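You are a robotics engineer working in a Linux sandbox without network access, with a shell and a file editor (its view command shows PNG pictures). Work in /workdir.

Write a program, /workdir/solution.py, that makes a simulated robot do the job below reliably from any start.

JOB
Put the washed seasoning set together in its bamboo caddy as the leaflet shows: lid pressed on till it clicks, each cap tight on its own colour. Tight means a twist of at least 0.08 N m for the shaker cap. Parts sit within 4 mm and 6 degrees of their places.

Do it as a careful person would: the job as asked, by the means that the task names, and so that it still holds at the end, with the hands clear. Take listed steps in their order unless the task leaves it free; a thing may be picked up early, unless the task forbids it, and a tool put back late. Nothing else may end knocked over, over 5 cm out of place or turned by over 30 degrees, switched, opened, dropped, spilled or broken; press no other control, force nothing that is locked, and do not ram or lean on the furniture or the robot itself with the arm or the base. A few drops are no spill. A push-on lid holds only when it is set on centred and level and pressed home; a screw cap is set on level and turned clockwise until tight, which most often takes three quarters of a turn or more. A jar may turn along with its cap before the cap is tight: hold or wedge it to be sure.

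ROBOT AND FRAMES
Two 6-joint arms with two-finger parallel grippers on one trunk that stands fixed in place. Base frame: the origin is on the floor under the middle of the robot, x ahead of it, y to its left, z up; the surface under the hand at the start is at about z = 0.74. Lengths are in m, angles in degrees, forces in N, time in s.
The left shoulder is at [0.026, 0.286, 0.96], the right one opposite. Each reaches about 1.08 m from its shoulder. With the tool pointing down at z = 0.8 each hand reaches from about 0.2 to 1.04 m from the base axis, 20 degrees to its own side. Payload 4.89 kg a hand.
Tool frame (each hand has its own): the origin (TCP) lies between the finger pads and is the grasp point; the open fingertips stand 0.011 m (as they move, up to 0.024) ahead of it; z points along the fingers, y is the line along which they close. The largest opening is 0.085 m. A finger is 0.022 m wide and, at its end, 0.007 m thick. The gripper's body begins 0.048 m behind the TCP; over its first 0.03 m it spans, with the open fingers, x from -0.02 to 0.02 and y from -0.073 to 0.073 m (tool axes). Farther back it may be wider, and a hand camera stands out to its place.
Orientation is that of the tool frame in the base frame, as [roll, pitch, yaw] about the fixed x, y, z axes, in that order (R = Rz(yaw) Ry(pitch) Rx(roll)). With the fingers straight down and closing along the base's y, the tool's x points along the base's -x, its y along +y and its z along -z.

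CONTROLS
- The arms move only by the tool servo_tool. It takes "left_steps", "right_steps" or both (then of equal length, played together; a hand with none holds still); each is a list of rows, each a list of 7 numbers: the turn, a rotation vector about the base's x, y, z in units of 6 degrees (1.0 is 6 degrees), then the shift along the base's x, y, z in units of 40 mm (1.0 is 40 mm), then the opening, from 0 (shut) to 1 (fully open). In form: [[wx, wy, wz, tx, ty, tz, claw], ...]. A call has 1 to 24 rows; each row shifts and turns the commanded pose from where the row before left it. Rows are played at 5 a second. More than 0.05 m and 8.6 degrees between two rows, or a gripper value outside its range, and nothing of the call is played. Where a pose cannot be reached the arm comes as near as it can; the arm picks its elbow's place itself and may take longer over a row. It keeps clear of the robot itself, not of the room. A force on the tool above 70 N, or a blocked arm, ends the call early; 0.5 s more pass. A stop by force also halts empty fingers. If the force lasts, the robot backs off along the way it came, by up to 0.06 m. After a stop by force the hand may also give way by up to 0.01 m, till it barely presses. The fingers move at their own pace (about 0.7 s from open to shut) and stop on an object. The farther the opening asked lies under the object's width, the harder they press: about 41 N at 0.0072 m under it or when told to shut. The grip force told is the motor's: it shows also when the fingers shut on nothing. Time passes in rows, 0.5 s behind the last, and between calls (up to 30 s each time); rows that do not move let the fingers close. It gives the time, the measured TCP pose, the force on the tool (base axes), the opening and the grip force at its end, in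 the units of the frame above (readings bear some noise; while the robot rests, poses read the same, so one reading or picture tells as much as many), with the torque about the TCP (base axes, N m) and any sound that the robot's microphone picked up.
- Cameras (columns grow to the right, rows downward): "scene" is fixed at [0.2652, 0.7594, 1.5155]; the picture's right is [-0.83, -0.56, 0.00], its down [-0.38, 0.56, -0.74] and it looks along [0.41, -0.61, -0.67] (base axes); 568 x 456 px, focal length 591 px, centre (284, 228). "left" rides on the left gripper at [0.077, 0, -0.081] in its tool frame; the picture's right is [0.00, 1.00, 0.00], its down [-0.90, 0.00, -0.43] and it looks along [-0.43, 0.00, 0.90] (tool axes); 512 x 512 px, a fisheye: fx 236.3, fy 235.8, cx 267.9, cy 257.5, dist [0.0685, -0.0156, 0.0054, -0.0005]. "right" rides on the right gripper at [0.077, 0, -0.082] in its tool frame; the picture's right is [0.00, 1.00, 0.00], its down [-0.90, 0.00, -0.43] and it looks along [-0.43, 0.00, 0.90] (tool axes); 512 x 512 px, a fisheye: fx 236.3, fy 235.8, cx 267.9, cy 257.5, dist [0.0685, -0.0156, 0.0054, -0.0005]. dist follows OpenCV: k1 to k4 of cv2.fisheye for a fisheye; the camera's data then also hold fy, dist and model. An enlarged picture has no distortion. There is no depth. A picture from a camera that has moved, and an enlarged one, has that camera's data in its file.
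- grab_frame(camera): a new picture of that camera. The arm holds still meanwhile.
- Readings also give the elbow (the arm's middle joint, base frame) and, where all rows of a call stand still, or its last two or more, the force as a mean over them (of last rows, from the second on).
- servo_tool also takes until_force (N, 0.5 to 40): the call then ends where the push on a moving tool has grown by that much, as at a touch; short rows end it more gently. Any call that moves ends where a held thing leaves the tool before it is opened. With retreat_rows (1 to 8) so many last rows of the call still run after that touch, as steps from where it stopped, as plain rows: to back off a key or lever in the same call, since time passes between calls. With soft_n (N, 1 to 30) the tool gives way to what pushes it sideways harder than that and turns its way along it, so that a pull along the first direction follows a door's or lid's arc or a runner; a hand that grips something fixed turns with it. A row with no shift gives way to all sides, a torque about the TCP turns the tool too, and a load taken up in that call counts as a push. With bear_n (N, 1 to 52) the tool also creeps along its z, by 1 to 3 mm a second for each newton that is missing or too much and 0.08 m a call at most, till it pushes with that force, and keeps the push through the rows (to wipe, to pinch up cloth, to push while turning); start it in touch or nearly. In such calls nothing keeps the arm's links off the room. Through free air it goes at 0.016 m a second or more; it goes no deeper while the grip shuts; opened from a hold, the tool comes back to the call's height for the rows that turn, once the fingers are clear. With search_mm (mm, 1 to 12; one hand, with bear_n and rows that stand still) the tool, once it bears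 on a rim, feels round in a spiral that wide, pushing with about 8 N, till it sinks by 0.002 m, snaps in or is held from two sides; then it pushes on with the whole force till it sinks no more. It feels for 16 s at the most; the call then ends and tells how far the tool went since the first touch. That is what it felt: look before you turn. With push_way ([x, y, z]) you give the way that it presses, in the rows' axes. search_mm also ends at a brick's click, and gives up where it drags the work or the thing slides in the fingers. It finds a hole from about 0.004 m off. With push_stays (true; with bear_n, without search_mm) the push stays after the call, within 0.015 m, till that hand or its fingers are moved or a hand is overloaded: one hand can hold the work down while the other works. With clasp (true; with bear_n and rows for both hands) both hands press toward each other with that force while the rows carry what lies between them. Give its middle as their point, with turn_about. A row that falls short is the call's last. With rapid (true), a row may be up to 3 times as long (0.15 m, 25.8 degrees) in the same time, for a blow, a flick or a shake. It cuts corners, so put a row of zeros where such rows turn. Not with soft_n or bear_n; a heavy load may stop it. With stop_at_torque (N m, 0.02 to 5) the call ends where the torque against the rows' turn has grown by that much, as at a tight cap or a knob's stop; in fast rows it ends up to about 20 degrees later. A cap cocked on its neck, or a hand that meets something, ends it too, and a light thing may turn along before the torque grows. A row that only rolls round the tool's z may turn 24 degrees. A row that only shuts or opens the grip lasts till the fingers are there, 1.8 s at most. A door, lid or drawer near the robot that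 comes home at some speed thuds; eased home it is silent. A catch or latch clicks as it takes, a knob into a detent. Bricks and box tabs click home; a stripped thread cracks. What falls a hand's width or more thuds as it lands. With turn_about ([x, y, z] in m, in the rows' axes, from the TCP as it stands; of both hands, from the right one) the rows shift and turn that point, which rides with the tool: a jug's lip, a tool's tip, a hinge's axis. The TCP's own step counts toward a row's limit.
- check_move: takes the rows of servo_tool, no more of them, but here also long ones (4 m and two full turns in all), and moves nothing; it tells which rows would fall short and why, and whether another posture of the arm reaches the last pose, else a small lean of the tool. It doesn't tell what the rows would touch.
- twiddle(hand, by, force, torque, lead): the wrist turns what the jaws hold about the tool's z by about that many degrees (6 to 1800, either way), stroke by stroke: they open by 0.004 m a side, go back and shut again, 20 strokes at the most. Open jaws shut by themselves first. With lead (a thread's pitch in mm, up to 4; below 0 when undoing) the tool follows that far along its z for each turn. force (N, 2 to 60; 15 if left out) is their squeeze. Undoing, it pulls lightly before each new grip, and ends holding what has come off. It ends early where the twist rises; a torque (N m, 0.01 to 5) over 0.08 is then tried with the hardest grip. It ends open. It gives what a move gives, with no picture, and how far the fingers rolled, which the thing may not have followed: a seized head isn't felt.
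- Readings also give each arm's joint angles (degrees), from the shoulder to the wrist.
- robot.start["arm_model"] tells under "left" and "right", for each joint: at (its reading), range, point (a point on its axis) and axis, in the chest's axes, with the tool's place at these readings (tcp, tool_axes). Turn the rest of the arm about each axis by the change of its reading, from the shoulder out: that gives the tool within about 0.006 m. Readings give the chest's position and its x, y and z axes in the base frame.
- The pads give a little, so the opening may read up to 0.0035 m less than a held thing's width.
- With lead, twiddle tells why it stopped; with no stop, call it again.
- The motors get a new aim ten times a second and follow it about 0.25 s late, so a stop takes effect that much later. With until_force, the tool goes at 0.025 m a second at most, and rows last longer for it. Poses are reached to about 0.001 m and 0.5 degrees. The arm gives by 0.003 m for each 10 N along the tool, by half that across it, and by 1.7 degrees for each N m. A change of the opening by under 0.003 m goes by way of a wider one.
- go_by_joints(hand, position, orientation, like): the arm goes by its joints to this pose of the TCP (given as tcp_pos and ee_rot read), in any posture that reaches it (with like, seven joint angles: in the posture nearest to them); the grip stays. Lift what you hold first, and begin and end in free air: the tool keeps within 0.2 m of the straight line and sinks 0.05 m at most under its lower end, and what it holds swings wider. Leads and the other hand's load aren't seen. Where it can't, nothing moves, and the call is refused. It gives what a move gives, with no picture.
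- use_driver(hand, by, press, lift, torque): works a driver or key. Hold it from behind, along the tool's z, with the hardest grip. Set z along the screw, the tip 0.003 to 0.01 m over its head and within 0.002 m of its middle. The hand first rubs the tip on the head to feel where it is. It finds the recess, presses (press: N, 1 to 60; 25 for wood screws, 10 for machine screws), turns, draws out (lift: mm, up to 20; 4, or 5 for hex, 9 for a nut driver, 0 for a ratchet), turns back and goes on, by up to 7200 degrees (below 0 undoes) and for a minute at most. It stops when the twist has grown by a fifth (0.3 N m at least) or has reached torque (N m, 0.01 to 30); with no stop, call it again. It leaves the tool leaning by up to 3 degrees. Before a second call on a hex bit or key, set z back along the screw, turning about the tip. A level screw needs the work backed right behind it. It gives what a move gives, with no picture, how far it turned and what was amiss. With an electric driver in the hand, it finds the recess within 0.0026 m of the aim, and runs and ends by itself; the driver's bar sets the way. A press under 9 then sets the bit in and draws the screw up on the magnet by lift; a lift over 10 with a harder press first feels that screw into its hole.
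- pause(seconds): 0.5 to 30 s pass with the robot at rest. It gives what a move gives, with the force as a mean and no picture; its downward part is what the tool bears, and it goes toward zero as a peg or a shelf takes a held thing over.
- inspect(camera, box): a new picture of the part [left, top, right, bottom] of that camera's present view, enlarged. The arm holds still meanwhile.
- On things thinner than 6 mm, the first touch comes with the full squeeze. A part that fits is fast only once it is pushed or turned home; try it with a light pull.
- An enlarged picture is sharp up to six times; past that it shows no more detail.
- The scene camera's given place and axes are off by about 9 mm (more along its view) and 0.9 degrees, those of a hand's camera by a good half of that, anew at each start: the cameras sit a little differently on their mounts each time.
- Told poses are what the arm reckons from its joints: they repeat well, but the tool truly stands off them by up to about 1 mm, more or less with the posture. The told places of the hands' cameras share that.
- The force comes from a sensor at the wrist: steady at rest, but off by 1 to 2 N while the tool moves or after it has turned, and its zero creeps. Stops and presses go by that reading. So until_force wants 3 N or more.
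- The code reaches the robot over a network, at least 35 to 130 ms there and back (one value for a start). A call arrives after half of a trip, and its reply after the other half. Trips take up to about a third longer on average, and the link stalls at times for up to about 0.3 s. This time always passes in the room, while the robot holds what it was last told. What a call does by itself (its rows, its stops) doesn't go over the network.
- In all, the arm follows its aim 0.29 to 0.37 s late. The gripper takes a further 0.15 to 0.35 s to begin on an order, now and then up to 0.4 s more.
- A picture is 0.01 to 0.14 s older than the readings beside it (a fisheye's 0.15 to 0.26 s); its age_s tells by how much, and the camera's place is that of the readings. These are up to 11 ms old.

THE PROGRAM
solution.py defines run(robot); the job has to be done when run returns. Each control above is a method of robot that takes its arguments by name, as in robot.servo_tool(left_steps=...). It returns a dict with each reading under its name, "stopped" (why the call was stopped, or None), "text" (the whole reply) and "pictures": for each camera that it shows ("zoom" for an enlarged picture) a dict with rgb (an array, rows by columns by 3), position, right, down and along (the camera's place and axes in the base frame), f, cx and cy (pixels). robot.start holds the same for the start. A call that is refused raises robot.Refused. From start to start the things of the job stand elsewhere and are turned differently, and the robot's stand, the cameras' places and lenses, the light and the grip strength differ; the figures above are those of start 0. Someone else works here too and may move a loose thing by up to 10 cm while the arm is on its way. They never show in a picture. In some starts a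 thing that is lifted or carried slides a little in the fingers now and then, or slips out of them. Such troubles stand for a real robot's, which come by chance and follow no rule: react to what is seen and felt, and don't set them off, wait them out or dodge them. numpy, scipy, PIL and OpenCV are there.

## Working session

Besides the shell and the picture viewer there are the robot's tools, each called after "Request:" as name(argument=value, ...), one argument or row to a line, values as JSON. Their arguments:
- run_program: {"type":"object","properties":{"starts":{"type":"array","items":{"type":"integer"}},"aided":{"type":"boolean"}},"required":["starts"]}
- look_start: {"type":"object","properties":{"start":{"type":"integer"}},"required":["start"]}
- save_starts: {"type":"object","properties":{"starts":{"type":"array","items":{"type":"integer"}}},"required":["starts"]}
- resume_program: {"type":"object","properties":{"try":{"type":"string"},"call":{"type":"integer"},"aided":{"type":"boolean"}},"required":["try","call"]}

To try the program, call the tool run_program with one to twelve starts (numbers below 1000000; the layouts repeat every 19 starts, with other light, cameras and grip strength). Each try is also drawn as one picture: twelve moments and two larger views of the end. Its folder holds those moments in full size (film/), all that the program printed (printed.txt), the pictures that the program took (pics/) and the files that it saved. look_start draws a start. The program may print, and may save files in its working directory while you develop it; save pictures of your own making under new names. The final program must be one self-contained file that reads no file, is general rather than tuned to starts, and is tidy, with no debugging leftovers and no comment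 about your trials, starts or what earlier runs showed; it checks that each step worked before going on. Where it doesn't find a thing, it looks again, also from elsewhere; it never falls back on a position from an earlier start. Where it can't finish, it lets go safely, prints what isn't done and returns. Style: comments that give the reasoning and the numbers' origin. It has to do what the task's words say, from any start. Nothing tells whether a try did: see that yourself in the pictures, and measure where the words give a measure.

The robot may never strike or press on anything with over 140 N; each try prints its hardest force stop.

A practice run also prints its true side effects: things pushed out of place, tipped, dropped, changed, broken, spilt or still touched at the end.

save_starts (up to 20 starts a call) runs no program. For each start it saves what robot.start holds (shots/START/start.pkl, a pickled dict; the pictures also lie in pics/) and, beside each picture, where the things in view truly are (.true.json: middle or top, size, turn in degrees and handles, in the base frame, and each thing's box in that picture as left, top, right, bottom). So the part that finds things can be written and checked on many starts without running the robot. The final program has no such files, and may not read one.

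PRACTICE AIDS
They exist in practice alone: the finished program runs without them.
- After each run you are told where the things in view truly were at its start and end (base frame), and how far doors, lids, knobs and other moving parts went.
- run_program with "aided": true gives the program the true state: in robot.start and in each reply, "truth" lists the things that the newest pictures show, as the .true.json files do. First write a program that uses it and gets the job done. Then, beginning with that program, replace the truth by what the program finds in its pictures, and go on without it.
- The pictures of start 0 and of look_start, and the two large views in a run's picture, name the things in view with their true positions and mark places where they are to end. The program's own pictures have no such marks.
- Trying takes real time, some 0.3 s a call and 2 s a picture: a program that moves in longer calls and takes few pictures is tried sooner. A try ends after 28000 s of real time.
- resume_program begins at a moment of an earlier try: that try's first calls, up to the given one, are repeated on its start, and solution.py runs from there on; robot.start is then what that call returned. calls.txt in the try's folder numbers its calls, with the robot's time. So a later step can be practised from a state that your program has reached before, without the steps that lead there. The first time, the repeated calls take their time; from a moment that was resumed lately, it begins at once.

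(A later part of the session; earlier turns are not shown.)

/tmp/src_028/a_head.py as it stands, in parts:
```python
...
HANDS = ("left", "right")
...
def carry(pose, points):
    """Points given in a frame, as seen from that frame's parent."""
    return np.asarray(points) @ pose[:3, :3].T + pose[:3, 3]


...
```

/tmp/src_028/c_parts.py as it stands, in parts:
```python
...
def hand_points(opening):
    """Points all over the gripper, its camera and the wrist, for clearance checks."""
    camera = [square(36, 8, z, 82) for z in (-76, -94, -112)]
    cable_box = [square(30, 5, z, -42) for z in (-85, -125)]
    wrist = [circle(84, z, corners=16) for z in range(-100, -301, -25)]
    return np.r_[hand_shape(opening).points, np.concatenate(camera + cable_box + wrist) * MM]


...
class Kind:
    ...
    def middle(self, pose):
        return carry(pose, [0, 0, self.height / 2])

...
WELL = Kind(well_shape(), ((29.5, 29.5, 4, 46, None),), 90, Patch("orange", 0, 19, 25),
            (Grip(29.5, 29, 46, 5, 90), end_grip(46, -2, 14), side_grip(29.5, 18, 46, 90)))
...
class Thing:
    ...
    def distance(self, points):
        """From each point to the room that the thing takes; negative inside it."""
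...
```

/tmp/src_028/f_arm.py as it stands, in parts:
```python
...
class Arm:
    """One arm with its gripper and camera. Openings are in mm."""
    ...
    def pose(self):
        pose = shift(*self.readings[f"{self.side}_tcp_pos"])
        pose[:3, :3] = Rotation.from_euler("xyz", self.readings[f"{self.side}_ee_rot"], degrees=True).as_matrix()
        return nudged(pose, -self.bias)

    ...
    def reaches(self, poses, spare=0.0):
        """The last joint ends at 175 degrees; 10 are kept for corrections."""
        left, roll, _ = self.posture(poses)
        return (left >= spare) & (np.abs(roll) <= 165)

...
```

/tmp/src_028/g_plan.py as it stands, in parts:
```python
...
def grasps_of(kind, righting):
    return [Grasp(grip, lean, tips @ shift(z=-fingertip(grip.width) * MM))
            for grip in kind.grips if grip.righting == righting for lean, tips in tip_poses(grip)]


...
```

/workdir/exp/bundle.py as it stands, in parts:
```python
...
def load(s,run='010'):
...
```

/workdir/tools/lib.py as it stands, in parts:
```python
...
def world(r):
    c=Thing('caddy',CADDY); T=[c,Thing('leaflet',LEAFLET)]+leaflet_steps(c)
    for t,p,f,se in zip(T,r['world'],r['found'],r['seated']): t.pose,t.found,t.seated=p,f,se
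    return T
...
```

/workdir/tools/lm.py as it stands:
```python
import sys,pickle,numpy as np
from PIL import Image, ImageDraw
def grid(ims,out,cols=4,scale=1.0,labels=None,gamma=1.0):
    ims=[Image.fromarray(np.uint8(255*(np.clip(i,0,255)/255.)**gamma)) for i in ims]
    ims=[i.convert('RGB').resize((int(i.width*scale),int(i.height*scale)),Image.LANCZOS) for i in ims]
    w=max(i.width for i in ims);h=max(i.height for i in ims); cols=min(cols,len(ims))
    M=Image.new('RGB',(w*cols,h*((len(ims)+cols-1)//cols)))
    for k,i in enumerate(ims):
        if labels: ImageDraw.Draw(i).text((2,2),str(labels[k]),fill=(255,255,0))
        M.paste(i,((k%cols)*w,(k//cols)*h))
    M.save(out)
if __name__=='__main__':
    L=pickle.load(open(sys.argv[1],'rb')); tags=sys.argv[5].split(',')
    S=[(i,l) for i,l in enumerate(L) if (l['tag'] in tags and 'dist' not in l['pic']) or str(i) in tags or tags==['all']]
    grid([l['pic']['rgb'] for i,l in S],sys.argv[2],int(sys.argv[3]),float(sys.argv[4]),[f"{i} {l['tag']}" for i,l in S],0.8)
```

```bash
cd /workdir && cat src/i_job.py; cat tools/lib.py; cat src/z_dev.py exp/dropper.py
```

```text
# ---------------------------------------------------------------- the job

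# Over a thread's last 30 degrees the twist rises to 0.13 N m, and then the cap goes no farther. A stop
# at 0.2 N m feels that end, and is well over the 0.08 asked for even if the sensor has drifted by 0.05.
TIGHT = 0.2
PITCH = 2.7 * MM
PUSH_DOWN = {"push_way": [0, 0, -1], "may_stop": True}


class Job(Scene):
    def __init__(self, robot):
        super().__init__(robot)
        self.missed = 0         # how often the part in the hand has failed to go down

    def assemble(self):
        """Does the next step that is due, again and again. After a trouble it backs off and looks anew."""
        troubles = collections.Counter()
        while True:
            part = next((part for part in self.parts if not part.seated), None)
            try:
                self.find_missing()
                if part:
                    self.bring(part)
                elif self.review():
                    return
            except Trouble as trouble:
                print(f"Trouble: {trouble}.")
                note("TROUBLE", trouble)  #dev
                self.back_off()
            troubles[part] += 1
            if troubles[part] > 15:
                raise GiveUp("15 tries have not finished one step")

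    def bring(self, part):
        """Carries a part to its seat and fastens it, or sets it down on the way to take it anew."""
        thing = self.carried.thing if self.carried else part
        if not self.carried and not thing.proud and any(thing.rests_at(thing.base.pose @ seat) for seat in thing.seats):
            return thing.mark_seated()      # it has fallen into place
        seats = free_seats(self.arms, thing, self.others(thing)) if thing is part and self.missed < 2 else []
        transfer = next(filter(None, self.plans(thing, seats)), None)
        if transfer is None:
            raise GiveUp(f"no hand can bring the {thing.name} to its place")
        note("PLAN", thing.name, transfer.arm.side, transfer.grasp.lean, transfer.grasp.grip.width, transfer.seat is not None, round(transfer.cost))  #dev
        if not transfer.arm.calibrated:
            self.calibrate(transfer.arm)
        if transfer.grasp.grip is DRAG:
            return self.drag(transfer)
        # A lid or cap that is on already is only fastened: lifting it might lift what it sits on.
        arrived = transfer.arrived
        if not self.carried:
            self.take(transfer)
        self.carried = transfer
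        if not arrived:
            self.line_up(transfer)
            self.lower(transfer)
        if transfer.seat is not None and thing.proud:
            self.grip_fully(transfer)
            (self.press_home if thing.kind is LID else self.screw_on)(transfer)
        self.let_go(transfer)
        self.check_rest(transfer)

    def plans(self, thing, seats):
        """Ways to go on with a part, the most direct first; None for each that is blocked."""
        planned = functools.partial(plan, self.arms, thing, seats, self.others(thing), self.area)
        if self.carried:
            yield planned(self.carried.grasp.grip.righting, self.carried)
            return
        tilt = tilt_of(thing.pose)
        if tilt < 70:
            yield planned(False)
        if tilt > 10 and grasps_of(thing.kind, True):
            yield planned(True)
        # Loose parts that leave no room for the fingers are set down elsewhere, outside a ring round it.
        ring = Thing("ring", Kind(None, ((160, 160, 80, 0, None),), 0), pose=shift(*thing.pose[:2, 3], TABLE - 0.01))
        loose = {part: part.distance(thing.kind.middle(thing.pose)) for part in self.parts
                 if part is not thing and not part.seated}
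        for part in sorted(loose, key=loose.get):
            if loose[part] < thing.kind.size + 0.04:
                yield plan(self.arms, part, [], [*self.others(part), ring], self.area, tilt_of(part.pose) > 70)
        yield plan_drag(self.arms, thing, self.others(thing), self.area)

    def drag(self, transfer):
        """Slides a part along under the fingertips. With 3 N they grip it, but slip if it meets something."""
        thing, arm = transfer.thing, transfer.arm
        tool, move = thing.pose @ transfer.grasp.tool, transfer.goal @ inverse(thing.pose)
        arm.claw = 0
        self.travel(arm, shift(z=0.03) @ tool)
        self.check_around(arm, thing.pose[:3, 3], [thing])
        thing.found, thing.pose = False, transfer.goal
        if arm.feel(shift(z=-0.012) @ tool):
            arm.play([arm.aim] * 3 + arm.line(arm.aim, move @ arm.aim, 3 * MM), bear_n=3, **PUSH_DOWN)
            arm.aim = arm.pose
        arm.rise(0.03)

    def take(self, transfer):
        thing, arm, grasp = transfer.thing, transfer.arm, transfer.grasp
        arm.claw = grasp.opened
        self.travel(arm, shift(z=0.012) @ self.way_in(thing, grasp)[0])
        self.check_around(arm, thing.pose[:3, 3], [thing])
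        self.confirm(arm, thing, thing.pose[:3, 3])
        above, near, tool = self.way_in(thing, grasp)
        turned = length(change_between(arm.aim, tool)[3:]) > np.radians(25)
        if turned or not arm.reaches(tool) or crowding(arm, tool, grasp.opened, self.others(thing)) == np.inf:
            raise Trouble(f"the {thing.name} needs another grasp")
        arm.move(above)
        if arm.feel(near, tool, force=5):
            thing.mishaps += (grasp.tool,)
            raise Trouble(f"the fingers met something at the {thing.name}")
        arm.set_claw(0)
        note("grip", round(arm.opening, 1), arm.readings[arm.side + "_grip_force"], arm.force)  #dev
        if not arm.grips(grasp.grip.width):
            arm.set_claw(max(grasp.opened, arm.opening + 8))
            thing.mishaps += (grasp.tool,)
            raise Trouble(f"the fingers missed the {thing.name}")
        transfer.grasp = replace(grasp, tool=inverse(thing.pose) @ arm.pose)

    def way_in(self, thing, grasp):
        """The open hand's poses above a part, near it and on it. The last stretch runs along the faces to be pinched."""
        tool = thing.pose @ grasp.tool
        near = shift(*grasp.grip.depth * unit(UP - tool[2, 1] * tool[:3, 1])) @ tool
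        return shift(z=max(0.0, self.lift_clear(thing, near, grasp))) @ near, near, tool

    @staticmethod
    def lift_clear(thing, tool, grasp):
        """How far the open hand has to rise from this pose till it is 5 mm above the thing."""
        return thing.hull[:, 2].max() - carry(tool, hand_points(grasp.opened))[:, 2].min() + 5 * MM

    def measure_load(self, transfer):
        """Sees how the part lies in the fingers. It mostly slides straight down, but may also drift and pivot."""
        thing, arm, grasp = transfer.thing, transfer.arm, transfer.grasp
        if not arm.grips(grasp.grip.width):
            raise Trouble(f"the {thing.name} has slipped out")
        points = thing.kind.shape.points
        points = carry(arm.pose @ inverse(grasp.tool), points[length(points) < CLOSE_UP])
        all_the_way = np.arange(-5 * MM, grasp.grip.depth + 5 * MM, 5 * MM)
        best = None, 0.0
        for slides, drift, pivot in (([0], 0.5 + abs(grasp.lean) / 30, 0.7), (all_the_way, 2, 3), (all_the_way, 7, 15)):
            margin = (drift + 3) * MM * np.r_[np.eye(3), -np.eye(3)]
            view = arm.look(np.concatenate([points + way for way in (*margin, -slides[-1] * UP)]))
            closing = view.tool[:3, 1]
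            axes = np.c_[np.cross(closing, UP), closing, UP]
            pads = carry(view.tool, [0, 0, (fingertip(grasp.grip.width) - 8) * MM])
            spins = axes * np.radians([0.5 + pivot / 4, pivot, 0.7 + pivot / 3])
            fits = []
            for slid in slides:
                guess = shift(z=-slid) @ view.tool @ inverse(grasp.tool)
                give = np.block([[axes * [drift, 0.8, 3] * MM, np.cross(spins.T, guess[:3, 3] - pads).T],
                                 [np.zeros((3, 3)), spins]])
                fits.append(fit([view], thing.kind.shape, guess, give, (5 + 1.5 * drift) * MM))
            pose, share = best_of(fits)
            thing.pose = view.tool @ inverse(grasp.tool)  #dev
            show("held", thing, view, pose, share)  #dev
            if share > best[1] + 0.1:
                best = inverse(thing.kind.nearest_alike(pose, guess)) @ view.tool, share
            if best[1] > 0.75:
                break
        if best[1] > FOUND:
            transfer.grasp = replace(grasp, tool=best[0])
            thing.pose = arm.pose @ inverse(best[0])
        elif transfer.seat is not None:
            self.miss(transfer, "can't be made out in the hand")

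    def miss(self, transfer, what):
        self.missed += 1
        transfer.thing.mishaps += (transfer.grasp.tool,)
        raise Trouble(f"the {transfer.thing.name} {what}")

    def line_up(self, transfer):
        """Carries a part over its goal. One camera sees both from there, so most of its errors cancel."""
        thing, arm, seat = transfer.thing, transfer.arm, transfer.seat
        entry = 0.0 if seat is None else thing.depth
        hover = entry + max(0.02, transfer.grasp.grip.depth + 5 * MM)
        arm.rise(0.02, 0.008)
        self.travel(arm, shift(z=hover) @ transfer.goal @ transfer.grasp.tool)
        self.measure_load(transfer)
        if seat is None:
            self.check_around(arm, transfer.goal[:3, 3], [thing])
        else:
            self.confirm(arm, thing.base, transfer.goal[:3, 3])
            transfer.goal = thing.base.pose @ seat
        tool = transfer.goal @ transfer.grasp.tool
        change = change_between(arm.aim, tool)
        if length(change[:2]) > 0.015 or length(change[3:]) > np.radians(6) or not arm.reaches(tool):
            raise Trouble(f"the {thing.name} has to be lined up anew")
        arm.move(shift(z=entry + 0.01) @ tool)

    def lower(self, transfer):
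        """Lowers a part till it touches. If it is caught on a rim, it hops round that spot in a spiral 2 mm wide."""
        thing, arm = transfer.thing, transfer.arm
        # The well's foot has under 0.5 mm of play on the boss; a firmer push leads it down the chamfer.
        force = 10 if thing.kind is WELL and transfer.seat is not None else 4
        for hop in range(12):
            goal = shift(*toward(137.5 * hop, 0.65 * MM * np.sqrt(hop))) @ transfer.goal
            if hop:
                arm.move(shift(z=thing.pose[2, 3] - goal[2, 3] + 5 * MM) @ goal @ transfer.grasp.tool)
            touched = arm.feel(shift(z=-8 * MM) @ goal @ transfer.grasp.tool, force=force)
            thing.pose = arm.pose @ inverse(transfer.grasp.tool)
            note("down", hop, touched, _d(goal, thing.pose), arm.force)  #dev
            # On the bare table there is nothing to be caught on.
            down = transfer.seat is None or replace(transfer, goal=goal).arrived
            if not down:
                # It may be down all the same, if it has slid in the fingers meanwhile.
                self.measure_load(transfer)
                down = replace(transfer, goal=goal).arrived
            if touched and down:
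                thing.pose = transfer.goal
                return
            if not touched or thing.pose[2, 3] > goal[2, 3] + thing.depth + 3 * MM:
                break
        self.miss(transfer, "does not go down to its place")

    def let_go(self, transfer):
        thing, arm, grasp = transfer.thing, transfer.arm, transfer.grasp
        arm.set_claw(grasp.opened)
        self.carried, self.missed = None, 0
        arm.rise(self.lift_clear(thing, arm.pose, grasp) + 0.025)
        arm.settle()

    def check_rest(self, transfer):
        """Sees where a part has come to rest, and whether that is its seat."""
        thing, arm, seat = transfer.thing, transfer.arm, transfer.seat
        pose = self.measure(arm, thing, slack(2, 2, 1.5, 3), thing.pose[:3, 3])
        if pose is None:
            self.lose(thing)
        level = upright(*pose[:2, 3], transfer.goal[2, 3], yaw_of(pose))
        self.place(thing, level if replace(thing, pose=pose).rests_at(level) else pose)
        if seat is None:
            return
        if not thing.rests_at(transfer.goal):
            self.confirm(arm, thing.base, pose[:3, 3])      # it may have given way
        if not thing.rests_at(thing.base.pose @ seat):
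            raise Trouble(f"the {thing.name} doesn't sit right")
        thing.mark_seated()

    @staticmethod
    def grip_fully(transfer):
        """A lid or cap that has slid in the fingers is taken at full depth again before it is fastened."""
        arm, grasp = transfer.arm, transfer.grasp
        slid = carry(grasp.tool, hand_points(grasp.grip.width))[:, 2].min() - grasp.grip.low * MM
        note("slid", round(slid / MM, 1))  #dev
        if abs(slid) > 2 * MM:
            arm.set_claw(grasp.opened)
            arm.feel(shift(z=-slid) @ arm.aim)
            arm.set_claw(0)
            transfer.grasp = replace(grasp, tool=shift(z=-slid) @ grasp.tool)

    @property
    def lid_is_fast(self):
        """Only the lid snaps. It may do so as soon as it is set on, so the sound counts in any call."""
        return any(arm.heard_snap for arm in self.arms)

    def press_home(self, transfer):
        """Presses the lid down by its knob until it has snapped, which takes under 20 N."""
        arm = transfer.arm
        for force in (26, 38, 50):
            arm.play([arm.aim] * 8, bear_n=force, **PUSH_DOWN)
            note("press", force, arm.pose[:3, 3], arm.force)  #dev
            if self.lid_is_fast:
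                break
        # The push outlasts the call, so it is eased off before the fingers open.
        arm.play([arm.aim] * 6, bear_n=1, **PUSH_DOWN)
        arm.aim = arm.pose
        if not self.lid_is_fast:
            self.miss(transfer, "did not click")

    def screw_on(self, transfer):
        """Turns a cap down its thread till it is tight. Its square pocket keeps the shaker from turning along."""
        thing, arm, grasp = transfer.thing, transfer.arm, transfer.grasp
        first, others, turned = arm.aim, self.others(thing), 0.0
        centre = (first @ inverse(grasp.tool))[:3, 3]

        def way(step):
            return stroke(arm, arm.aim, grasp.opened, centre, step, others)

        def sunk(angle):
            return min(PITCH * angle / 360, thing.proud)

        def grip_anew():
            arm.set_claw(grasp.opened)
            arm.play([arm.aim, *way(STROKE_STEP)])
            # With each new grip the hand creeps down by a millimetre or two, till its tips would catch on the glass.
            arm.aim = arm.pose
            note("  open", ((arm.pose - first)[:3, 3] / MM).round(1), round(sunk(turned) / MM, 1))  #dev
            arm.move(shift(z=-sunk(turned)) @ swung(first, centre, yaw_of(arm.aim @ inverse(first))))
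            arm.set_claw(0)
            note("regrip", ((arm.pose - first)[:3, 3] / MM).round(1), arm.force, arm.twist)  #dev
            if not arm.grips(grasp.grip.width) or len(way(-STROKE_STEP)) < 3:
                raise Trouble(f"the {thing.name} can't be turned on with this grip")

        def tighten(step, rows=1):
            """Turns on clockwise, by `step` degrees in each row; tells whether the twist has stopped it."""
            nonlocal turned
            before, angles = arm.aim, step * np.arange(1, int(rows) + 1)
            # At first the hand runs 0.5 mm ahead of the thread, which presses the cap on with 2 N.
            depth = sunk(turned) if turned else -0.5 * MM
            poses = [shift(z=depth - sunk(turned + angle)) @ swung(before, centre, -angle) for angle in angles]
            stopped = arm.play(poses, may_stop=True, stop_at_torque=TIGHT)["stopped"]
            turned -= np.degrees(change_between(before, arm.aim)[5])
            note("screw", round(turned, 1), ((arm.pose - first)[:3, 3] / MM).round(1), arm.force, arm.twist, round(arm.opening, 1), bool(stopped))  #dev
            if stopped and "torque" not in stopped:
                raise Trouble(stopped)
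            return bool(stopped)

        # The sensor drifts as the wrist turns, so one stop proves little. At the thread's end the
        # twist has to come twice in a row, short of it four times, and each time with a new grip.
        stops = 0
        while stops < (2 if turned > THREAD - 5 else 4):
            if turned > 2 * THREAD:
                raise Trouble(f"the {thing.name} does not get tight")
            if (stops and turned <= THREAD - 5) or len(way(-STROKE_STEP)) < 3:
                grip_anew()
            # Short calls keep the drift small.
            room = STROKE_STEP * len(way(-STROKE_STEP))
            quick = 0 if stops else min(room, THREAD - 25 - turned, 90) // STROKE_STEP
            if quick > 0:
                held = tighten(STROKE_STEP, quick)
            else:
                # A stop counts from the twist at the call's start, so that is eased off first. It takes
                # 0.3 s to act, so the last stretch goes slowly, or the whole caddy would be turned along.
                tighten(-1)
                held = tighten(1.25, min(room, 30) // 1.25)
            stops = stops + 1 if held else 0
        # The shaker has turned by 3 degrees into its pocket's walls; this sets it straight again.
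        arm.play([swung(arm.aim, centre, 2.5)])

    def back_off(self):
        """After a trouble: lets go of a part that is down or lost, and lifts the hands straight up out of the work."""
        if self.carried and not self.carried.arm.grips(self.carried.grasp.grip.width):
            self.carried.thing.found = False
        if self.carried and (self.carried.arrived or not self.carried.thing.found):
            with contextlib.suppress(Trouble):
                self.carried.arm.set_claw(self.carried.grasp.opened)
            self.carried, self.missed = None, 0
        for arm in self.arms:
            lift = TABLE + 0.17 - arm.aim[2, 3]
            if lift > 0:
                with contextlib.suppress(Trouble):
                    arm.rise(lift)
                    arm.settle()
        if self.carried:
            self.carried.thing.pose = self.carried.arm.pose @ inverse(self.carried.grasp.tool)

    def review(self):
        """A last look at the parts on top. One that two views miss at its place is due again."""
        doubtful = {part: None for part in self.parts if part.kind in (LID, CAP)}
        for aside in (0.0, -0.12):
            arm = self.look_down(*self.caddy.pose[:2, 3] + [0, aside])
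            self.confirm(arm, self.caddy)
            for part in list(doubtful):
                doubtful[part] = pose = self.measure(arm, part, slack(2, 1, 1, 3))
                if pose is not None and replace(part, pose=pose).rests_at(part.home, aside=4 * MM):
                    del doubtful[part]
                note("review", part.name, pose is not None and _d(part.home, part.kind.nearest_alike(pose, part.home)))  #dev
            if not doubtful:
                return True
        for part, pose in doubtful.items():
            part.seated, part.found, part.pose = False, pose is not None, part.pose if pose is None else pose
        return False

    def leave(self):
        """Sets down what a hand still holds and takes both hands away."""
        try:
            if self.carried:
                self.bring(None)
        except (Trouble, GiveUp):
            self.back_off()
        with contextlib.suppress(Trouble):
            if self.carried:
                # No free place is to be had: it goes gently onto whatever lies below.
                arm = self.carried.arm
                arm.feel(shift(z=TABLE - arm.aim[2, 3]) @ arm.aim)
                self.let_go(self.carried)
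        for arm in self.arms:
            with contextlib.suppress(Trouble):
                self.park(arm)


def run(robot):
    job = Job(robot)
    _STATE["job"] = job  #dev
    try:
        job.assemble()
    except Exception as reason:     # whatever has ended the work, the hands have to let go safely
        note(traceback.format_exc())  #dev
        undone = ", ".join(part.name for part in job.parts if not part.seated)
        print(f"Stopped: {reason}. Not done: {undone or 'the last check'}.")
    job.leave()
import pickle,json,sys,time,types,glob,os
sys.path.insert(0,'/workdir/tools')
for f in sorted(glob.glob('/workdir/src/[a-y]_*.py')): exec(compile(open(f).read(),f,'exec'))
from lm import grid
np.set_printoptions(suppress=True,linewidth=200,precision=3)
def note(*a): pass
def mkview(r):
    if r['pic']['rgb'].ndim<3: r['pic']['rgb']=cv2.imdecode(r['pic']['rgb'],1)
    return View(r['pic'],r['tool'],r['mount'],r['opening'])
def world(r):
    c=Thing('caddy',CADDY); T=[c,Thing('leaflet',LEAFLET)]+leaflet_steps(c)
    for t,p,f,se in zip(T,r['world'],r['found'],r['seated']): t.pose,t.found,t.seated=p,f,se
    return T
def overlay(view,items,scale=2,gamma=0.8,covers=()):
    im=np.uint8(255*(np.clip(view.rgb,0,255)/255)**gamma)
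    im=cv2.resize(im,None,fx=scale,fy=scale,interpolation=cv2.INTER_CUBIC)
    for shape,pose,col in items:
        try: o=Outline(view,shape,pose,covers)
        except Exception as e: print(e); continue
        for p in o.pixels:
            cv2.circle(im,tuple(int(round(v*16)) for v in (p+0.5)*scale-0.5),24,col,-1,cv2.LINE_AA,4)
    return im
def D(a,b): return (change_between(a,b)*[1e3,1e3,1e3,57.3,57.3,57.3]).round(1)
NAMES={'tub':'clear tub','dipper':'little dipper','lid':'tub lid','green shaker':'peppercorn shaker','yellow shaker':'cumin shaker','red shaker':'chilli shaker','green cap':'shaker cap','yellow cap':'shaker cap','red cap':'shaker cap','caddy':'bamboo caddy'}
def truth(s):
    s%=19; T={}
    for c in ('scene','left','right'):
        for t in json.load(open(f'/workdir/shots/{s}/pics/000_{c}.true.json'))['things']: T[(t['name'],tuple(t['centre']))]=t
    T=list(T.values())
    if s==8: T.append(dict(name='bamboo caddy',centre=[0.89,0.047,0.752],yaw=-90))
    if s==16: T.append(dict(name='bamboo caddy',centre=[0.84,0.047,0.752],yaw=-90))
    return T


# ======================================================================== DEV ONLY
import pickle, time, traceback
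_LOG = open("log.txt", "w")
_VIEWS = []
_STATE = {"n": 0, "t": 0, "truth": None}
np.set_printoptions(suppress=True, linewidth=200)


Arm.force = property(lambda self: np.array(self.readings[f"{self.side}_ft_force"]))
Arm.twist = property(lambda self: self.readings[f"{self.side}_ft_torque"][2])


def note(*a):
    print(f"[{_STATE['n']} {_STATE['t']:.0f}s]", *a, file=_LOG, flush=True)


def _d(a, b):
    return (change_between(a, b) * [1e3, 1e3, 1e3, 57.3, 57.3, 57.3]).round(1)


def show(tag, thing, view, pose, share):
    ref = inverse(view.tool) if tag == "held" else np.eye(4)
    note(f"  v{len(_VIEWS)}", tag, thing.name, "%.2f" % share, "F" if "dist" in view.lens else "", _d(ref @ thing.pose, ref @ pose) if thing.pose is not None and tag not in ("seek", "wide") else (pose[:3, 3].round(3).tolist(), round(yaw_of(pose))))
    job = _STATE["job"]
    pic = dict(view.lens)
    pic["rgb"] = cv2.imencode(".png", np.uint8(pic["rgb"]))[1]
    _VIEWS.append(dict(tag=tag, name=thing.name, index=job.things.index(thing), pic=pic, tool=view.tool, mount=view.mount, opening=view.opening,
                       pose=pose, prior=thing.pose, share=share, world=[t.pose for t in job.things], found=[t.found for t in job.things], seated=[t.seated for t in job.things],
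                       mounts=[a.mount for a in job.arms], n=_STATE["n"]))


class _Spy:
    def __init__(self, robot):
        self._robot, self.start, self.Refused = robot, robot.start, robot.Refused

    def __getattr__(self, name):
        def call(**kw):
            r = getattr(self._robot, name)(**kw)
            _STATE["n"] += 1
            _STATE["t"] = r.get("t", _STATE["t"])
            odd = [k for k in r["text"].split("\n") if not k.startswith(("left_", "right_", "t:", "chest", "left joints", "right joints", "taken")) and "times" not in k and "as much as was asked" not in k]
            if odd:
                note("   !", name, odd)
            return r
        return call


_run = run


def run(robot):
    t0 = time.time()
    try:
        _run(_Spy(robot))
    except Exception:
        note(traceback.format_exc())
        print("CRASH", traceback.format_exc()[-300:])
    note("END real %.0f cpu %.0f" % (time.time() - t0, time.process_time()))
    pickle.dump(_VIEWS, open("views.pkl", "wb"))


_run0, _fly0 = _run, Scene.fly


class _Dropper:
    def __init__(self, robot):
        self._robot, self.start, self.Refused = robot, robot.start, robot.Refused

    def __getattr__(self, name):
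        def call(**kw):
            if name == "servo_tool" and _STATE.get("drop"):
                key = next(k for k in kw if k.endswith("_steps"))
                rows = kw[key]
                row, opening = _STATE["drop"]
                if row > len(rows):
                    _STATE["drop"] = row - len(rows), opening
                else:
                    _STATE["drop"] = None
                    rows = (rows + [[0] * 7] * 3)[:row + 3]
                    kw[key] = rows[:row][-21:] + [r[:6] + [opening / 85] for r in rows[row:]] if row <= 21 else rows[:21] + [r[:6] + [opening / 85] for r in rows[21:24]]
                    r = dict(self._robot.servo_tool(**kw))
                    r["stopped"], r[key.replace("steps", "opening")] = "DROPPED", 0.0
                    return r
            return getattr(self._robot, name)(**kw)
        return call


def _fly(self, arm, goal):
    load = self.load_of(arm)
    if load and self.parts.index(load) in _STATE["victims"]:
        _STATE["victims"].remove(self.parts.index(load))
        n = 12 + int(apart(arm.aim, goal) / 0.04)
        _STATE["drop"] = int(_STATE["rng"].integers(8, min(n, 20))), min(85, self.carried.grasp.opened + 4)
    try:
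        _fly0(self, arm, goal)
    finally:
        _STATE["drop"] = None


def _run(robot):
    rng = _STATE["rng"] = np.random.default_rng(int(robot.start["pictures"]["left"]["rgb"].sum()))
    w = np.array([1.5, 2.5, 1, 1, 1, 1, 3, 1, 1, 2, 2, 2, 1.5, 1.5, 1.5])
    _STATE["victims"] = set(rng.choice(15, 4, replace=False, p=w / w.sum()).tolist())
    note("victims", _STATE["victims"])
    Scene.fly = _fly
    _run0(_Dropper(robot))
```

```bash
cd /workdir && export OMP_NUM_THREADS=1 OPENBLAS_NUM_THREADS=1 && cat src/f_arm.py | sed -n 1,110p; grep -n "RECOVERED\|PLAN" runs/029_start931/log.txt | head -30; grep -n "RECOVERED\|PLAN" runs/029_start933/log.txt | head -14
```

```text
# ---------------------------------------------------------------- the arms

class Trouble(Exception):
    """A step did not go as it should."""


class GiveUp(Exception):
    """The job cannot be finished."""


class Arm:
    """One arm with its gripper and camera. Openings are in mm."""

    def __init__(self, robot, side, readings):
        self.robot, self.side, self.readings = robot, side, readings
        self.sign = 1 if side == "left" else -1
        self.bias = np.zeros(6)                   # how the readings differ from the poses that come with pictures
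        self.aim = self.pose                      # the commanded pose, from which rows count
        self.claw = min(self.opening, FULLY_OPEN)
        self.told_mount = self.mount = inverse(self.pose) @ camera_pose(robot.start["pictures"][side])
        self.calibrated = False
        self.heard_snap = False

        model = robot.start["arm_model"][side]
        joints = np.array(model["point"]) + readings["chest position"]
        hinge = np.array(model["axis"][1])
        self.base = joints[0]
        self.sidestep = (joints[6] - joints[0]) @ hinge
        self.wrist_link = (joints[6] - joints[5]) @ model["axis"][5] * self.sign
        self.tool_length = abs((model["tcp"] - np.array(model["point"][5])) @ model["axis"][6])
        # Upper arm and forearm, less 6 mm, which keeps the elbow bent by 14 degrees or more.
        self.span = sum(length(np.cross(joints[k + 1] - joints[k], hinge)) for k in (2, 3)) - 6 * MM

    @property
    def pose(self):
        pose = shift(*self.readings[f"{self.side}_tcp_pos"])
        pose[:3, :3] = Rotation.from_euler("xyz", self.readings[f"{self.side}_ee_rot"], degrees=True).as_matrix()
        return nudged(pose, -self.bias)

    @property
    def opening(self):
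        return self.readings[f"{self.side}_opening"] / MM

    def grips(self, width):
        """Whether the fingers have shut on something that wide; the pads give by up to 3.5 mm."""
        return max(width - 4, 1.0) < self.opening < width + 3

    def wrist(self, poses):
        """For tool poses: the wrist's three bends, from the hand to the forearm, and the arm's heading."""
        last = poses[..., :3, 3] - self.tool_length * poses[..., :3, 2]
        out = last - self.base
        heading = np.arctan2(out[..., 1], out[..., 0]) - np.arcsin(self.sidestep / length(out[..., :2]))
        hinge = np.stack([-np.sin(heading), np.cos(heading), 0 * heading], axis=-1)
        middle = last - self.wrist_link * unit(np.cross(poses[..., :3, 2], hinge))
        return last, middle, middle - self.sidestep * hinge, heading

    def posture(self, poses):
        """For tool poses: the reach to spare (m), the last joint's angle and the arm's heading (degrees)."""
        last, middle, first, heading = self.wrist(poses)
        roll = np.arctan2(*(np.sum(poses[..., :3, axis] * (middle - last), axis=-1) for axis in (1, 0)))
        return self.span - length(first - self.base), np.degrees(roll), np.degrees(heading)

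    def links(self, pose):
        """Points along the middle of the wrist and the forearm, which a leaning hand brings low."""
        *bends, first, _ = self.wrist(pose)
        elbow = (first + self.base + UP * np.sqrt(max(0.0, self.span ** 2 - length(first - self.base) ** 2))) / 2
        return np.concatenate([np.linspace(*ends, 8) for ends in itertools.pairwise([*bends, first, elbow])])

    def reaches(self, poses, spare=0.0):
        """The last joint ends at 175 degrees; 10 are kept for corrections."""
        left, roll, _ = self.posture(poses)
        return (left >= spare) & (np.abs(roll) <= 165)

    def line(self, start, goal, step=0.04, ease=True):
        """Poses for the rows of a straight move. The hand rolls the way that its last joint allows."""
        ends = []
        for pose in (start, goal):
            lean = spin_between(-UP, pose[:3, 2])
            _, roll, heading = self.posture(pose)
            yaw = yaw_of(nudged(pose, np.r_[0, 0, 0, -lean]) @ DOWN)
            ends.append(np.r_[pose[:3, 3], lean, np.radians(roll + heading + wrapped(yaw - roll - heading))])
        way = ends[1] - ends[0]
        rows = max(length(way[:3]) / step, (length(way[3:6]) + abs(way[6])) / np.radians(7.5), 1)
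        pace = np.ones(int(np.ceil(rows)))
        if ease and rows > 1:
            pace = np.convolve(pace, [1, 1, 1])
        between = ends[0] + np.outer(np.cumsum(pace) / pace.sum(), way)
        return [nudged(turn("z", np.degrees(state[6])) @ DOWN, state[:6]) for state in between]

    def drawn_in(self, pose):
        """The pose, moved toward the shoulder as far as is needed to reach it."""
        for _ in range(3):
            inward = unit((self.base - pose[:3, 3]) * [1, 1, 0])
            pose = shift(*inward * max(0.0, -self.posture(pose)[0])) @ pose
        return pose

    def match_readings(self, poses, cameras):
        """Brings the readings in line with the cameras' poses, which differ from them by up to 1 mm.

        The pairs are spread evenly round the hand's axis. So their mean difference is the part
        that is fixed in the room, and what remains turns with the hand and belongs to the mount.
        """
        pairs = list(zip(poses, cameras))
        bias = np.mean([change_between(camera @ inverse(self.told_mount), pose) for pose, camera in pairs], axis=0)
        rest = [change_between(self.told_mount, inverse(nudged(pose, -bias)) @ camera) for pose, camera in pairs]
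        self.told_mount = nudged(self.told_mount, np.mean(rest, axis=0))
        self.bias, self.aim = self.bias + bias, nudged(self.aim, -bias)

    def call(self, control, **arguments):
        try:
48:[88 157s] PLAN tub left 0 2.7 True 0
57:[111 192s] RECOVERED tub [0.806 0.213 0.791] 12.0
58:[111 192s] PLAN tub left -5 2.7 True 10
66:[131 238s] PLAN dipper well left 0 29.5 True 1
74:[154 266s] RECOVERED dipper well [0.757 0.04  0.771] 88.9
75:[154 266s] PLAN dipper well right 0 0 False 1
79:[175 321s] RECOVERED dipper well [0.764 0.056 0.767] 90.0
80:[175 321s] PLAN dipper well right 0 0 False 0
84:[196 381s] RECOVERED dipper well [0.768 0.061 0.767] 89.1
85:[196 381s] PLAN dipper well right 0 0 False 0
89:[217 442s] RECOVERED dipper well [0.77  0.058 0.766] 89.6
90:[217 442s] PLAN dipper well right 0 0 False 0
94:[236 498s] RECOVERED dipper well [0.771 0.058 0.767] 90.0
95:[236 498s] PLAN dipper well right 0 0 False 0
99:[255 555s] RECOVERED dipper well [0.772 0.06  0.767] 89.7
48:[88 160s] PLAN tub left 0 2.7 True 1
57:[109 193s] PLAN dipper well right 5 29.5 True 7
65:[135 233s] RECOVERED dipper well [0.836 0.075 0.767] 89.8
66:[135 233s] PLAN dipper well left 0 0 False 1
70:[154 283s] RECOVERED dipper well [0.832 0.067 0.767] 88.7
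71:[154 283s] PLAN dipper well left 0 0 False 0
75:[171 332s] RECOVERED dipper well [0.828 0.067 0.767] 89.7
76:[171 332s] PLAN dipper well left 0 0 False 0
80:[188 377s] RECOVERED dipper well [0.823 0.066 0.767] 90.0
81:[188 377s] PLAN dipper well right 0 0 False 0
85:[209 439s] RECOVERED dipper well [0.825 0.067 0.767] 89.6
86:[209 439s] PLAN dipper well left 0 0 False 0
90:[226 489s] RECOVERED dipper well [0.823 0.066 0.767] 89.8
91:[226 489s] PLAN dipper well right 0 0 False 0
```

```bash
cd /workdir && export OMP_NUM_THREADS=1 OPENBLAS_NUM_THREADS=1 && cat > exp/welltub.py <<'EOF'
exec(open('/workdir/tools/lib.py').read())
def arms_of(s):
    st=pickle.load(open(f'/workdir/shots/{s%19}/start.pkl','rb'))
    rob=types.SimpleNamespace(start=st); rd=dict(st)
    return [Arm(rob,side,rd) for side in HANDS]
if __name__=='__main__':
  for s,n in ((931,160),(931,200),(933,140),(933,200)):
    V=pickle.load(open(f'/workdir/runs/029_start{s}/views.pkl','rb'))
    r=next(v for v in V if v['n']>=n and v['tag']=='wide')
    T=world(r); arms=arms_of(s)
    well=T[3]; tub=T[2]
    others=[t for t in T if t.found and t is not well]
    print(s,n,'well rel',(WELL.middle(well.pose)-tub.pose[:3,3])*1e3,'axis',well.pose[:3,2])
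    res=[]
    for g in grasps_of(WELL,True):
        tool=well.pose@g.tool
        if tool[2,2]<-0.5 and abs(tool[2,1])<0.4:
            pts=carry(tool,hand_points(g.opened))
            d=tub.distance(pts); k=d.argmin()
            res.append((round(d.min()*1e3,1),g.grip.ends,round(np.degrees(np.arccos(-tool[2,2]))),(hand_points(g.opened)[k]*1e3).round(),[bool(a.reaches(tool)) for a in arms]))
    for e in (False,True):
        for x in sorted([x for x in res if x[1]==e],key=lambda x:-x[0])[:24:2]: print('  ',x)
EOF
python3 exp/welltub.py
```

```text
931 160 well rel [-7.053 -1.735 23.333] axis [0.998 0.059 0.019]
   (np.float64(-0.3), True, 9, array([ -7., -61., -31.]), [True, True])
   (np.float64(-0.4), True, 14, array([ -2., -61., -31.]), [True, True])
   (np.float64(-0.4), True, 19, array([  2., -61., -31.]), [True, True])
   (np.float64(-0.4), True, 24, array([  7., -61., -31.]), [True, True])
   (np.float64(-0.5), True, 29, array([-19., -63., -44.]), [True, True])
   (np.float64(-0.7), True, 4, array([ 14., -60., -29.]), [True, True])
   (np.float64(-0.7), True, 34, array([-19., -64., -49.]), [True, True])
   (np.float64(-0.9), True, 16, array([ 14., -60., -29.]), [True, False])
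   (np.float64(-0.9), True, 44, array([-19.,  66., -60.]), [True, True])
   (np.float64(-1.0), True, 54, array([-19.,  17., -51.]), [False, True])
   (np.float64(-1.1), True, 21, array([ 12., -59., -36.]), [True, False])
   (np.float64(-1.1), True, 11, array([ 14., -60., -29.]), [True, True])
931 200 well rel [-13.381 -11.588  19.29 ] axis [-1.     0.013  0.016]
   (np.float64(-0.5), False, 1, array([-19., -57., -41.]), [True, True])
   (np.float64(-0.8), False, 4, array([ 19., -57., -41.]), [True, True])
   (np.float64(-0.8), False, 26, array([-19., -57., -41.]), [True, False])
   (np.float64(-0.8), False, 36, array([-19., -57., -41.]), [False, False])
   (np.float64(-0.8), False, 41, array([ 19.,  57., -41.]), [False, False])
   (np.float64(-0.8), False, 31, array([ 19.,  57., -41.]), [False, False])
   (np.float64(-0.8), False, 21, array([ 19.,  57., -41.]), [False, False])
   (np.float64(-0.9), False, 24, array([ 19., -55., -36.]), [True, True])
   (np.float64(-0.9), False, 11, array([-19., -57., -41.]), [True, True])
   (np.float64(-0.9), False, 16, array([ 19.,  57., -41.]), [False, False])
   (np.float64(-0.9), False, 6, array([ 19.,  57., -41.]), [True, True])
   (np.float64(-1.0), False, 19, array([ 19., -57., -41.]), [True, True])
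   (np.float64(-1.2), True, 55, array([ 19., -23., -36.]), [False, True])
   (np.float64(-1.2), True, 45, array([-19.,  56., -25.]), [True, True])
   (np.float64(-1.2), True, 1, array([-14.,  56., -25.]), [True, True])
   (np.float64(-1.3), True, 50, array([ 14.,  51., -38.]), [True, True])
   (np.float64(-1.3), True, 40, array([ 19., -19., -46.]), [True, True])
   (np.float64(-1.3), True, 35, array([-19.,  56., -25.]), [True, True])
   (np.float64(-1.3), True, 30, array([-19.,  56., -25.]), [True, True])
   (np.float64(-1.3), True, 25, array([-19.,  56., -25.]), [True, True])
   (np.float64(-1.3), True, 20, array([-14.,  56., -25.]), [True, True])
   (np.float64(-1.3), True, 15, array([-14.,  56., -25.]), [True, True])
   (np.float64(-1.3), True, 10, array([-14.,  56., -25.]), [True, True])
   (np.float64(-1.3), True, 5, array([-14.,  56., -25.]), [True, True])
933 140 well rel [-20.849  13.272  19.19 ] axis [0.006 1.    0.003]
   (np.float64(-0.7), False, 30, array([-19.,  48., -22.]), [True, True])
   (np.float64(-0.8), False, 25, array([-19.,  48., -22.]), [True, True])
   (np.float64(-0.8), False, 20, array([ 19., -48., -22.]), [True, True])
   (np.float64(-0.9), False, 15, array([-19.,  48., -22.]), [True, True])
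   (np.float64(-0.9), False, 5, array([-19.,  48., -22.]), [True, True])
   (np.float64(-0.9), False, 10, array([ 19., -48., -22.]), [True, True])
   (np.float64(-1.0), False, 40, array([ 19.,  48., -56.]), [False, True])
   (np.float64(-1.0), False, 0, array([-19.,  48., -22.]), [True, True])
   (np.float64(-1.0), False, 45, array([ 14.,  48., -22.]), [True, False])
   (np.float64(-1.0), False, 5, array([ 19., -48., -22.]), [True, True])
   (np.float64(-1.0), False, 35, array([-19., -48., -56.]), [False, True])
   (np.float64(-1.1), False, 10, array([-19.,  48., -22.]), [True, False])
   (np.float64(-0.8), True, 25, array([-19.,  56., -25.]), [True, True])
   (np.float64(-0.8), True, 20, array([-19.,  56., -25.]), [True, True])
   (np.float64(-0.8), True, 15, array([-19.,  56., -25.]), [True, True])
   (np.float64(-0.9), True, 10, array([-19.,  56., -25.]), [True, True])
   (np.float64(-0.9), True, 5, array([-19.,  56., -25.]), [True, True])
   (np.float64(-0.9), True, 0, array([-19.,  56., -25.]), [True, True])
   (np.float64(-0.9), True, 5, array([-19.,  56., -25.]), [True, True])
   (np.float64(-0.9), True, 10, array([-19.,  56., -25.]), [True, False])
   (np.float64(-0.9), True, 15, array([-19.,  56., -25.]), [True, False])
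   (np.float64(-1.0), True, 20, array([-14.,  56., -37.]), [False, False])
   (np.float64(-1.0), True, 25, array([-14.,  56., -37.]), [False, False])
   (np.float64(-1.0), True, 30, array([-14.,  56., -37.]), [False, False])
933 200 well rel [-12.98    1.079  19.424] axis [-0.276  0.961  0.   ]
   (np.float64(2.9), False, 25, array([-19.,  55., -36.]), [False, True])
   (np.float64(1.5), False, 20, array([-19.,  54., -31.]), [False, True])
   (np.float64(1.0), False, 30, array([ 19.,  62., -56.]), [False, True])
   (np.float64(-0.0), False, 15, array([-19.,  54., -31.]), [True, True])
   (np.float64(-0.5), False, 35, array([ 24.,  22., -64.]), [False, True])
   (np.float64(-1.0), False, 25, array([ 12.,  53., -29.]), [True, False])
   (np.float64(-1.2), False, 30, array([-19.,  43., -41.]), [True, False])
   (np.float64(-1.3), False, 55, array([ 17., -20., -62.]), [False, True])
   (np.float64(-1.3), False, 45, array([ 24., -33., -73.]), [False, True])
   (np.float64(-1.3), False, 10, array([-19.,  54., -31.]), [True, True])
   (np.float64(-1.3), False, 0, array([-12.,  53., -29.]), [True, True])
   (np.float64(-1.3), False, 10, array([-12.,  51., -23.]), [True, True])
   (np.float64(3.0), True, 5, array([ 19., -61., -34.]), [True, True])
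   (np.float64(2.4), True, 0, array([-19.,  61., -34.]), [True, True])
   (np.float64(1.8), True, 10, array([ 19., -61., -34.]), [True, True])
   (np.float64(0.9), True, 5, array([-19.,  61., -34.]), [True, True])
   (np.float64(-0.3), True, 10, array([-19.,  61., -34.]), [True, False])
   (np.float64(-0.6), True, 15, array([ 19., -62., -39.]), [True, True])
   (np.float64(-0.9), True, 20, array([ 19., -62., -39.]), [True, True])
   (np.float64(-1.1), True, 35, array([ 12.,  54., -39.]), [True, True])
   (np.float64(-1.1), True, 30, array([ 19.,  60., -29.]), [True, True])
   (np.float64(-1.1), True, 30, array([-14.,  60., -29.]), [False, False])
   (np.float64(-1.1), True, 35, array([-12.,  59., -36.]), [False, False])
   (np.float64(-1.2), True, 20, array([-17.,  61., -31.]), [False, False])
```

```bash
cd /workdir && export OMP_NUM_THREADS=1 OPENBLAS_NUM_THREADS=1 && cp -r src /tmp/src_029 && grep -n "blocks\|\.distance(" src/[d-e]_*.py; cat tools/ed.py; sed -n '/^def best_tumbled/,/^def /p' src/e_find.py
```

```text
src/d_view.py:50:        return [thing for thing in things if thing.distance(line).min() < kind.size]
src/e_find.py:204:        taken = any(other.distance([x, y, TABLE + MM]) < 0 for other in known)
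src/e_find.py:287:        borne = any(other.distance(points).min() < 8 * MM for other in known if other.kind is not LEAFLET)
src/e_find.py:291:    known = [other for other in known if other.distance(guesses[0][:3, 3]) < 0.25]
def _p(path):
    if '/' in path: return path
    return '/workdir/src/'+path+('' if path.endswith('.py') else '.py')
def sub(path, old, new):
    path=_p(path)
    s=open(path).read(); assert s.count(old)==1,(path,old,s.count(old)); open(path,'w').write(s.replace(old,new))
def between(path, a, b, new):
    path=_p(path)
    s=open(path).read(); i=s.index(a); j=s.index(b,i+1) if b else len(s); open(path,'w').write(s[:i]+new+s[j:])
def best_tumbled(views, kind, guesses, known):
    """The pose near one of the guesses that views from two places bear out best, and its share of edges.

    The closed side of a cap or cup fits wherever the open side does, so the number of edges counts too.
    """
    def evidence(pose, share):
        return (share - 0.35) * sum(len(Outline(view, kind.shape, pose, known).points) for view in views)

    def at_its_distance(pose):
        moves = np.outer(np.arange(-0.08, 0.08, 0.004), unit(views[0].eye - kind.middle(pose)))
        moves = moves[moves[:, 2] >= min(TABLE - 0.015 - kind.lowest(pose), moves[-1, 2])]
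        return best_shift(views[1], kind, pose, moves, (MM + kind.size / 40) * views[1].scale_at(guesses[0][:3, 3]))[0]

    def possible(pose):
        """It has to rest on something, and be neither a drawing on the leaflet nor a known part of its kind."""
        height, points, middle = kind.lowest(pose) - TABLE, carry(pose, kind.shape.points), kind.middle(pose)
        borne = any(other.distance(points).min() < 8 * MM for other in known if other.kind is not LEAFLET)
        twin = any(length(middle - kind.middle(other.pose)) < 0.015 for other in known if other.kind is kind)
        return height > -5 * MM and (height < 5 * MM or borne) and not twin

    known = [other for other in known if other.distance(guesses[0][:3, 3]) < 0.25]
    fits = [fit(views, kind.shape, at_its_distance(guess), TUMBLED, 4 * MM + kind.size / 8) for guess in guesses]
    fits = [fit(views, kind.shape, pose, TUMBLED / 2, 4 * MM, known) for pose, share in fits if share > 0.25]
    return max((item for item in fits if possible(item[0])), key=lambda item: evidence(*item), default=(None, 0.0))


WELL_CHAMFER = Shape(marks=[square(25.2, 1.5, 46)], spacing=1)
END_OVER_END = shift(z=WELL.height) @ DOWN


def true_ends(view, pose):
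```

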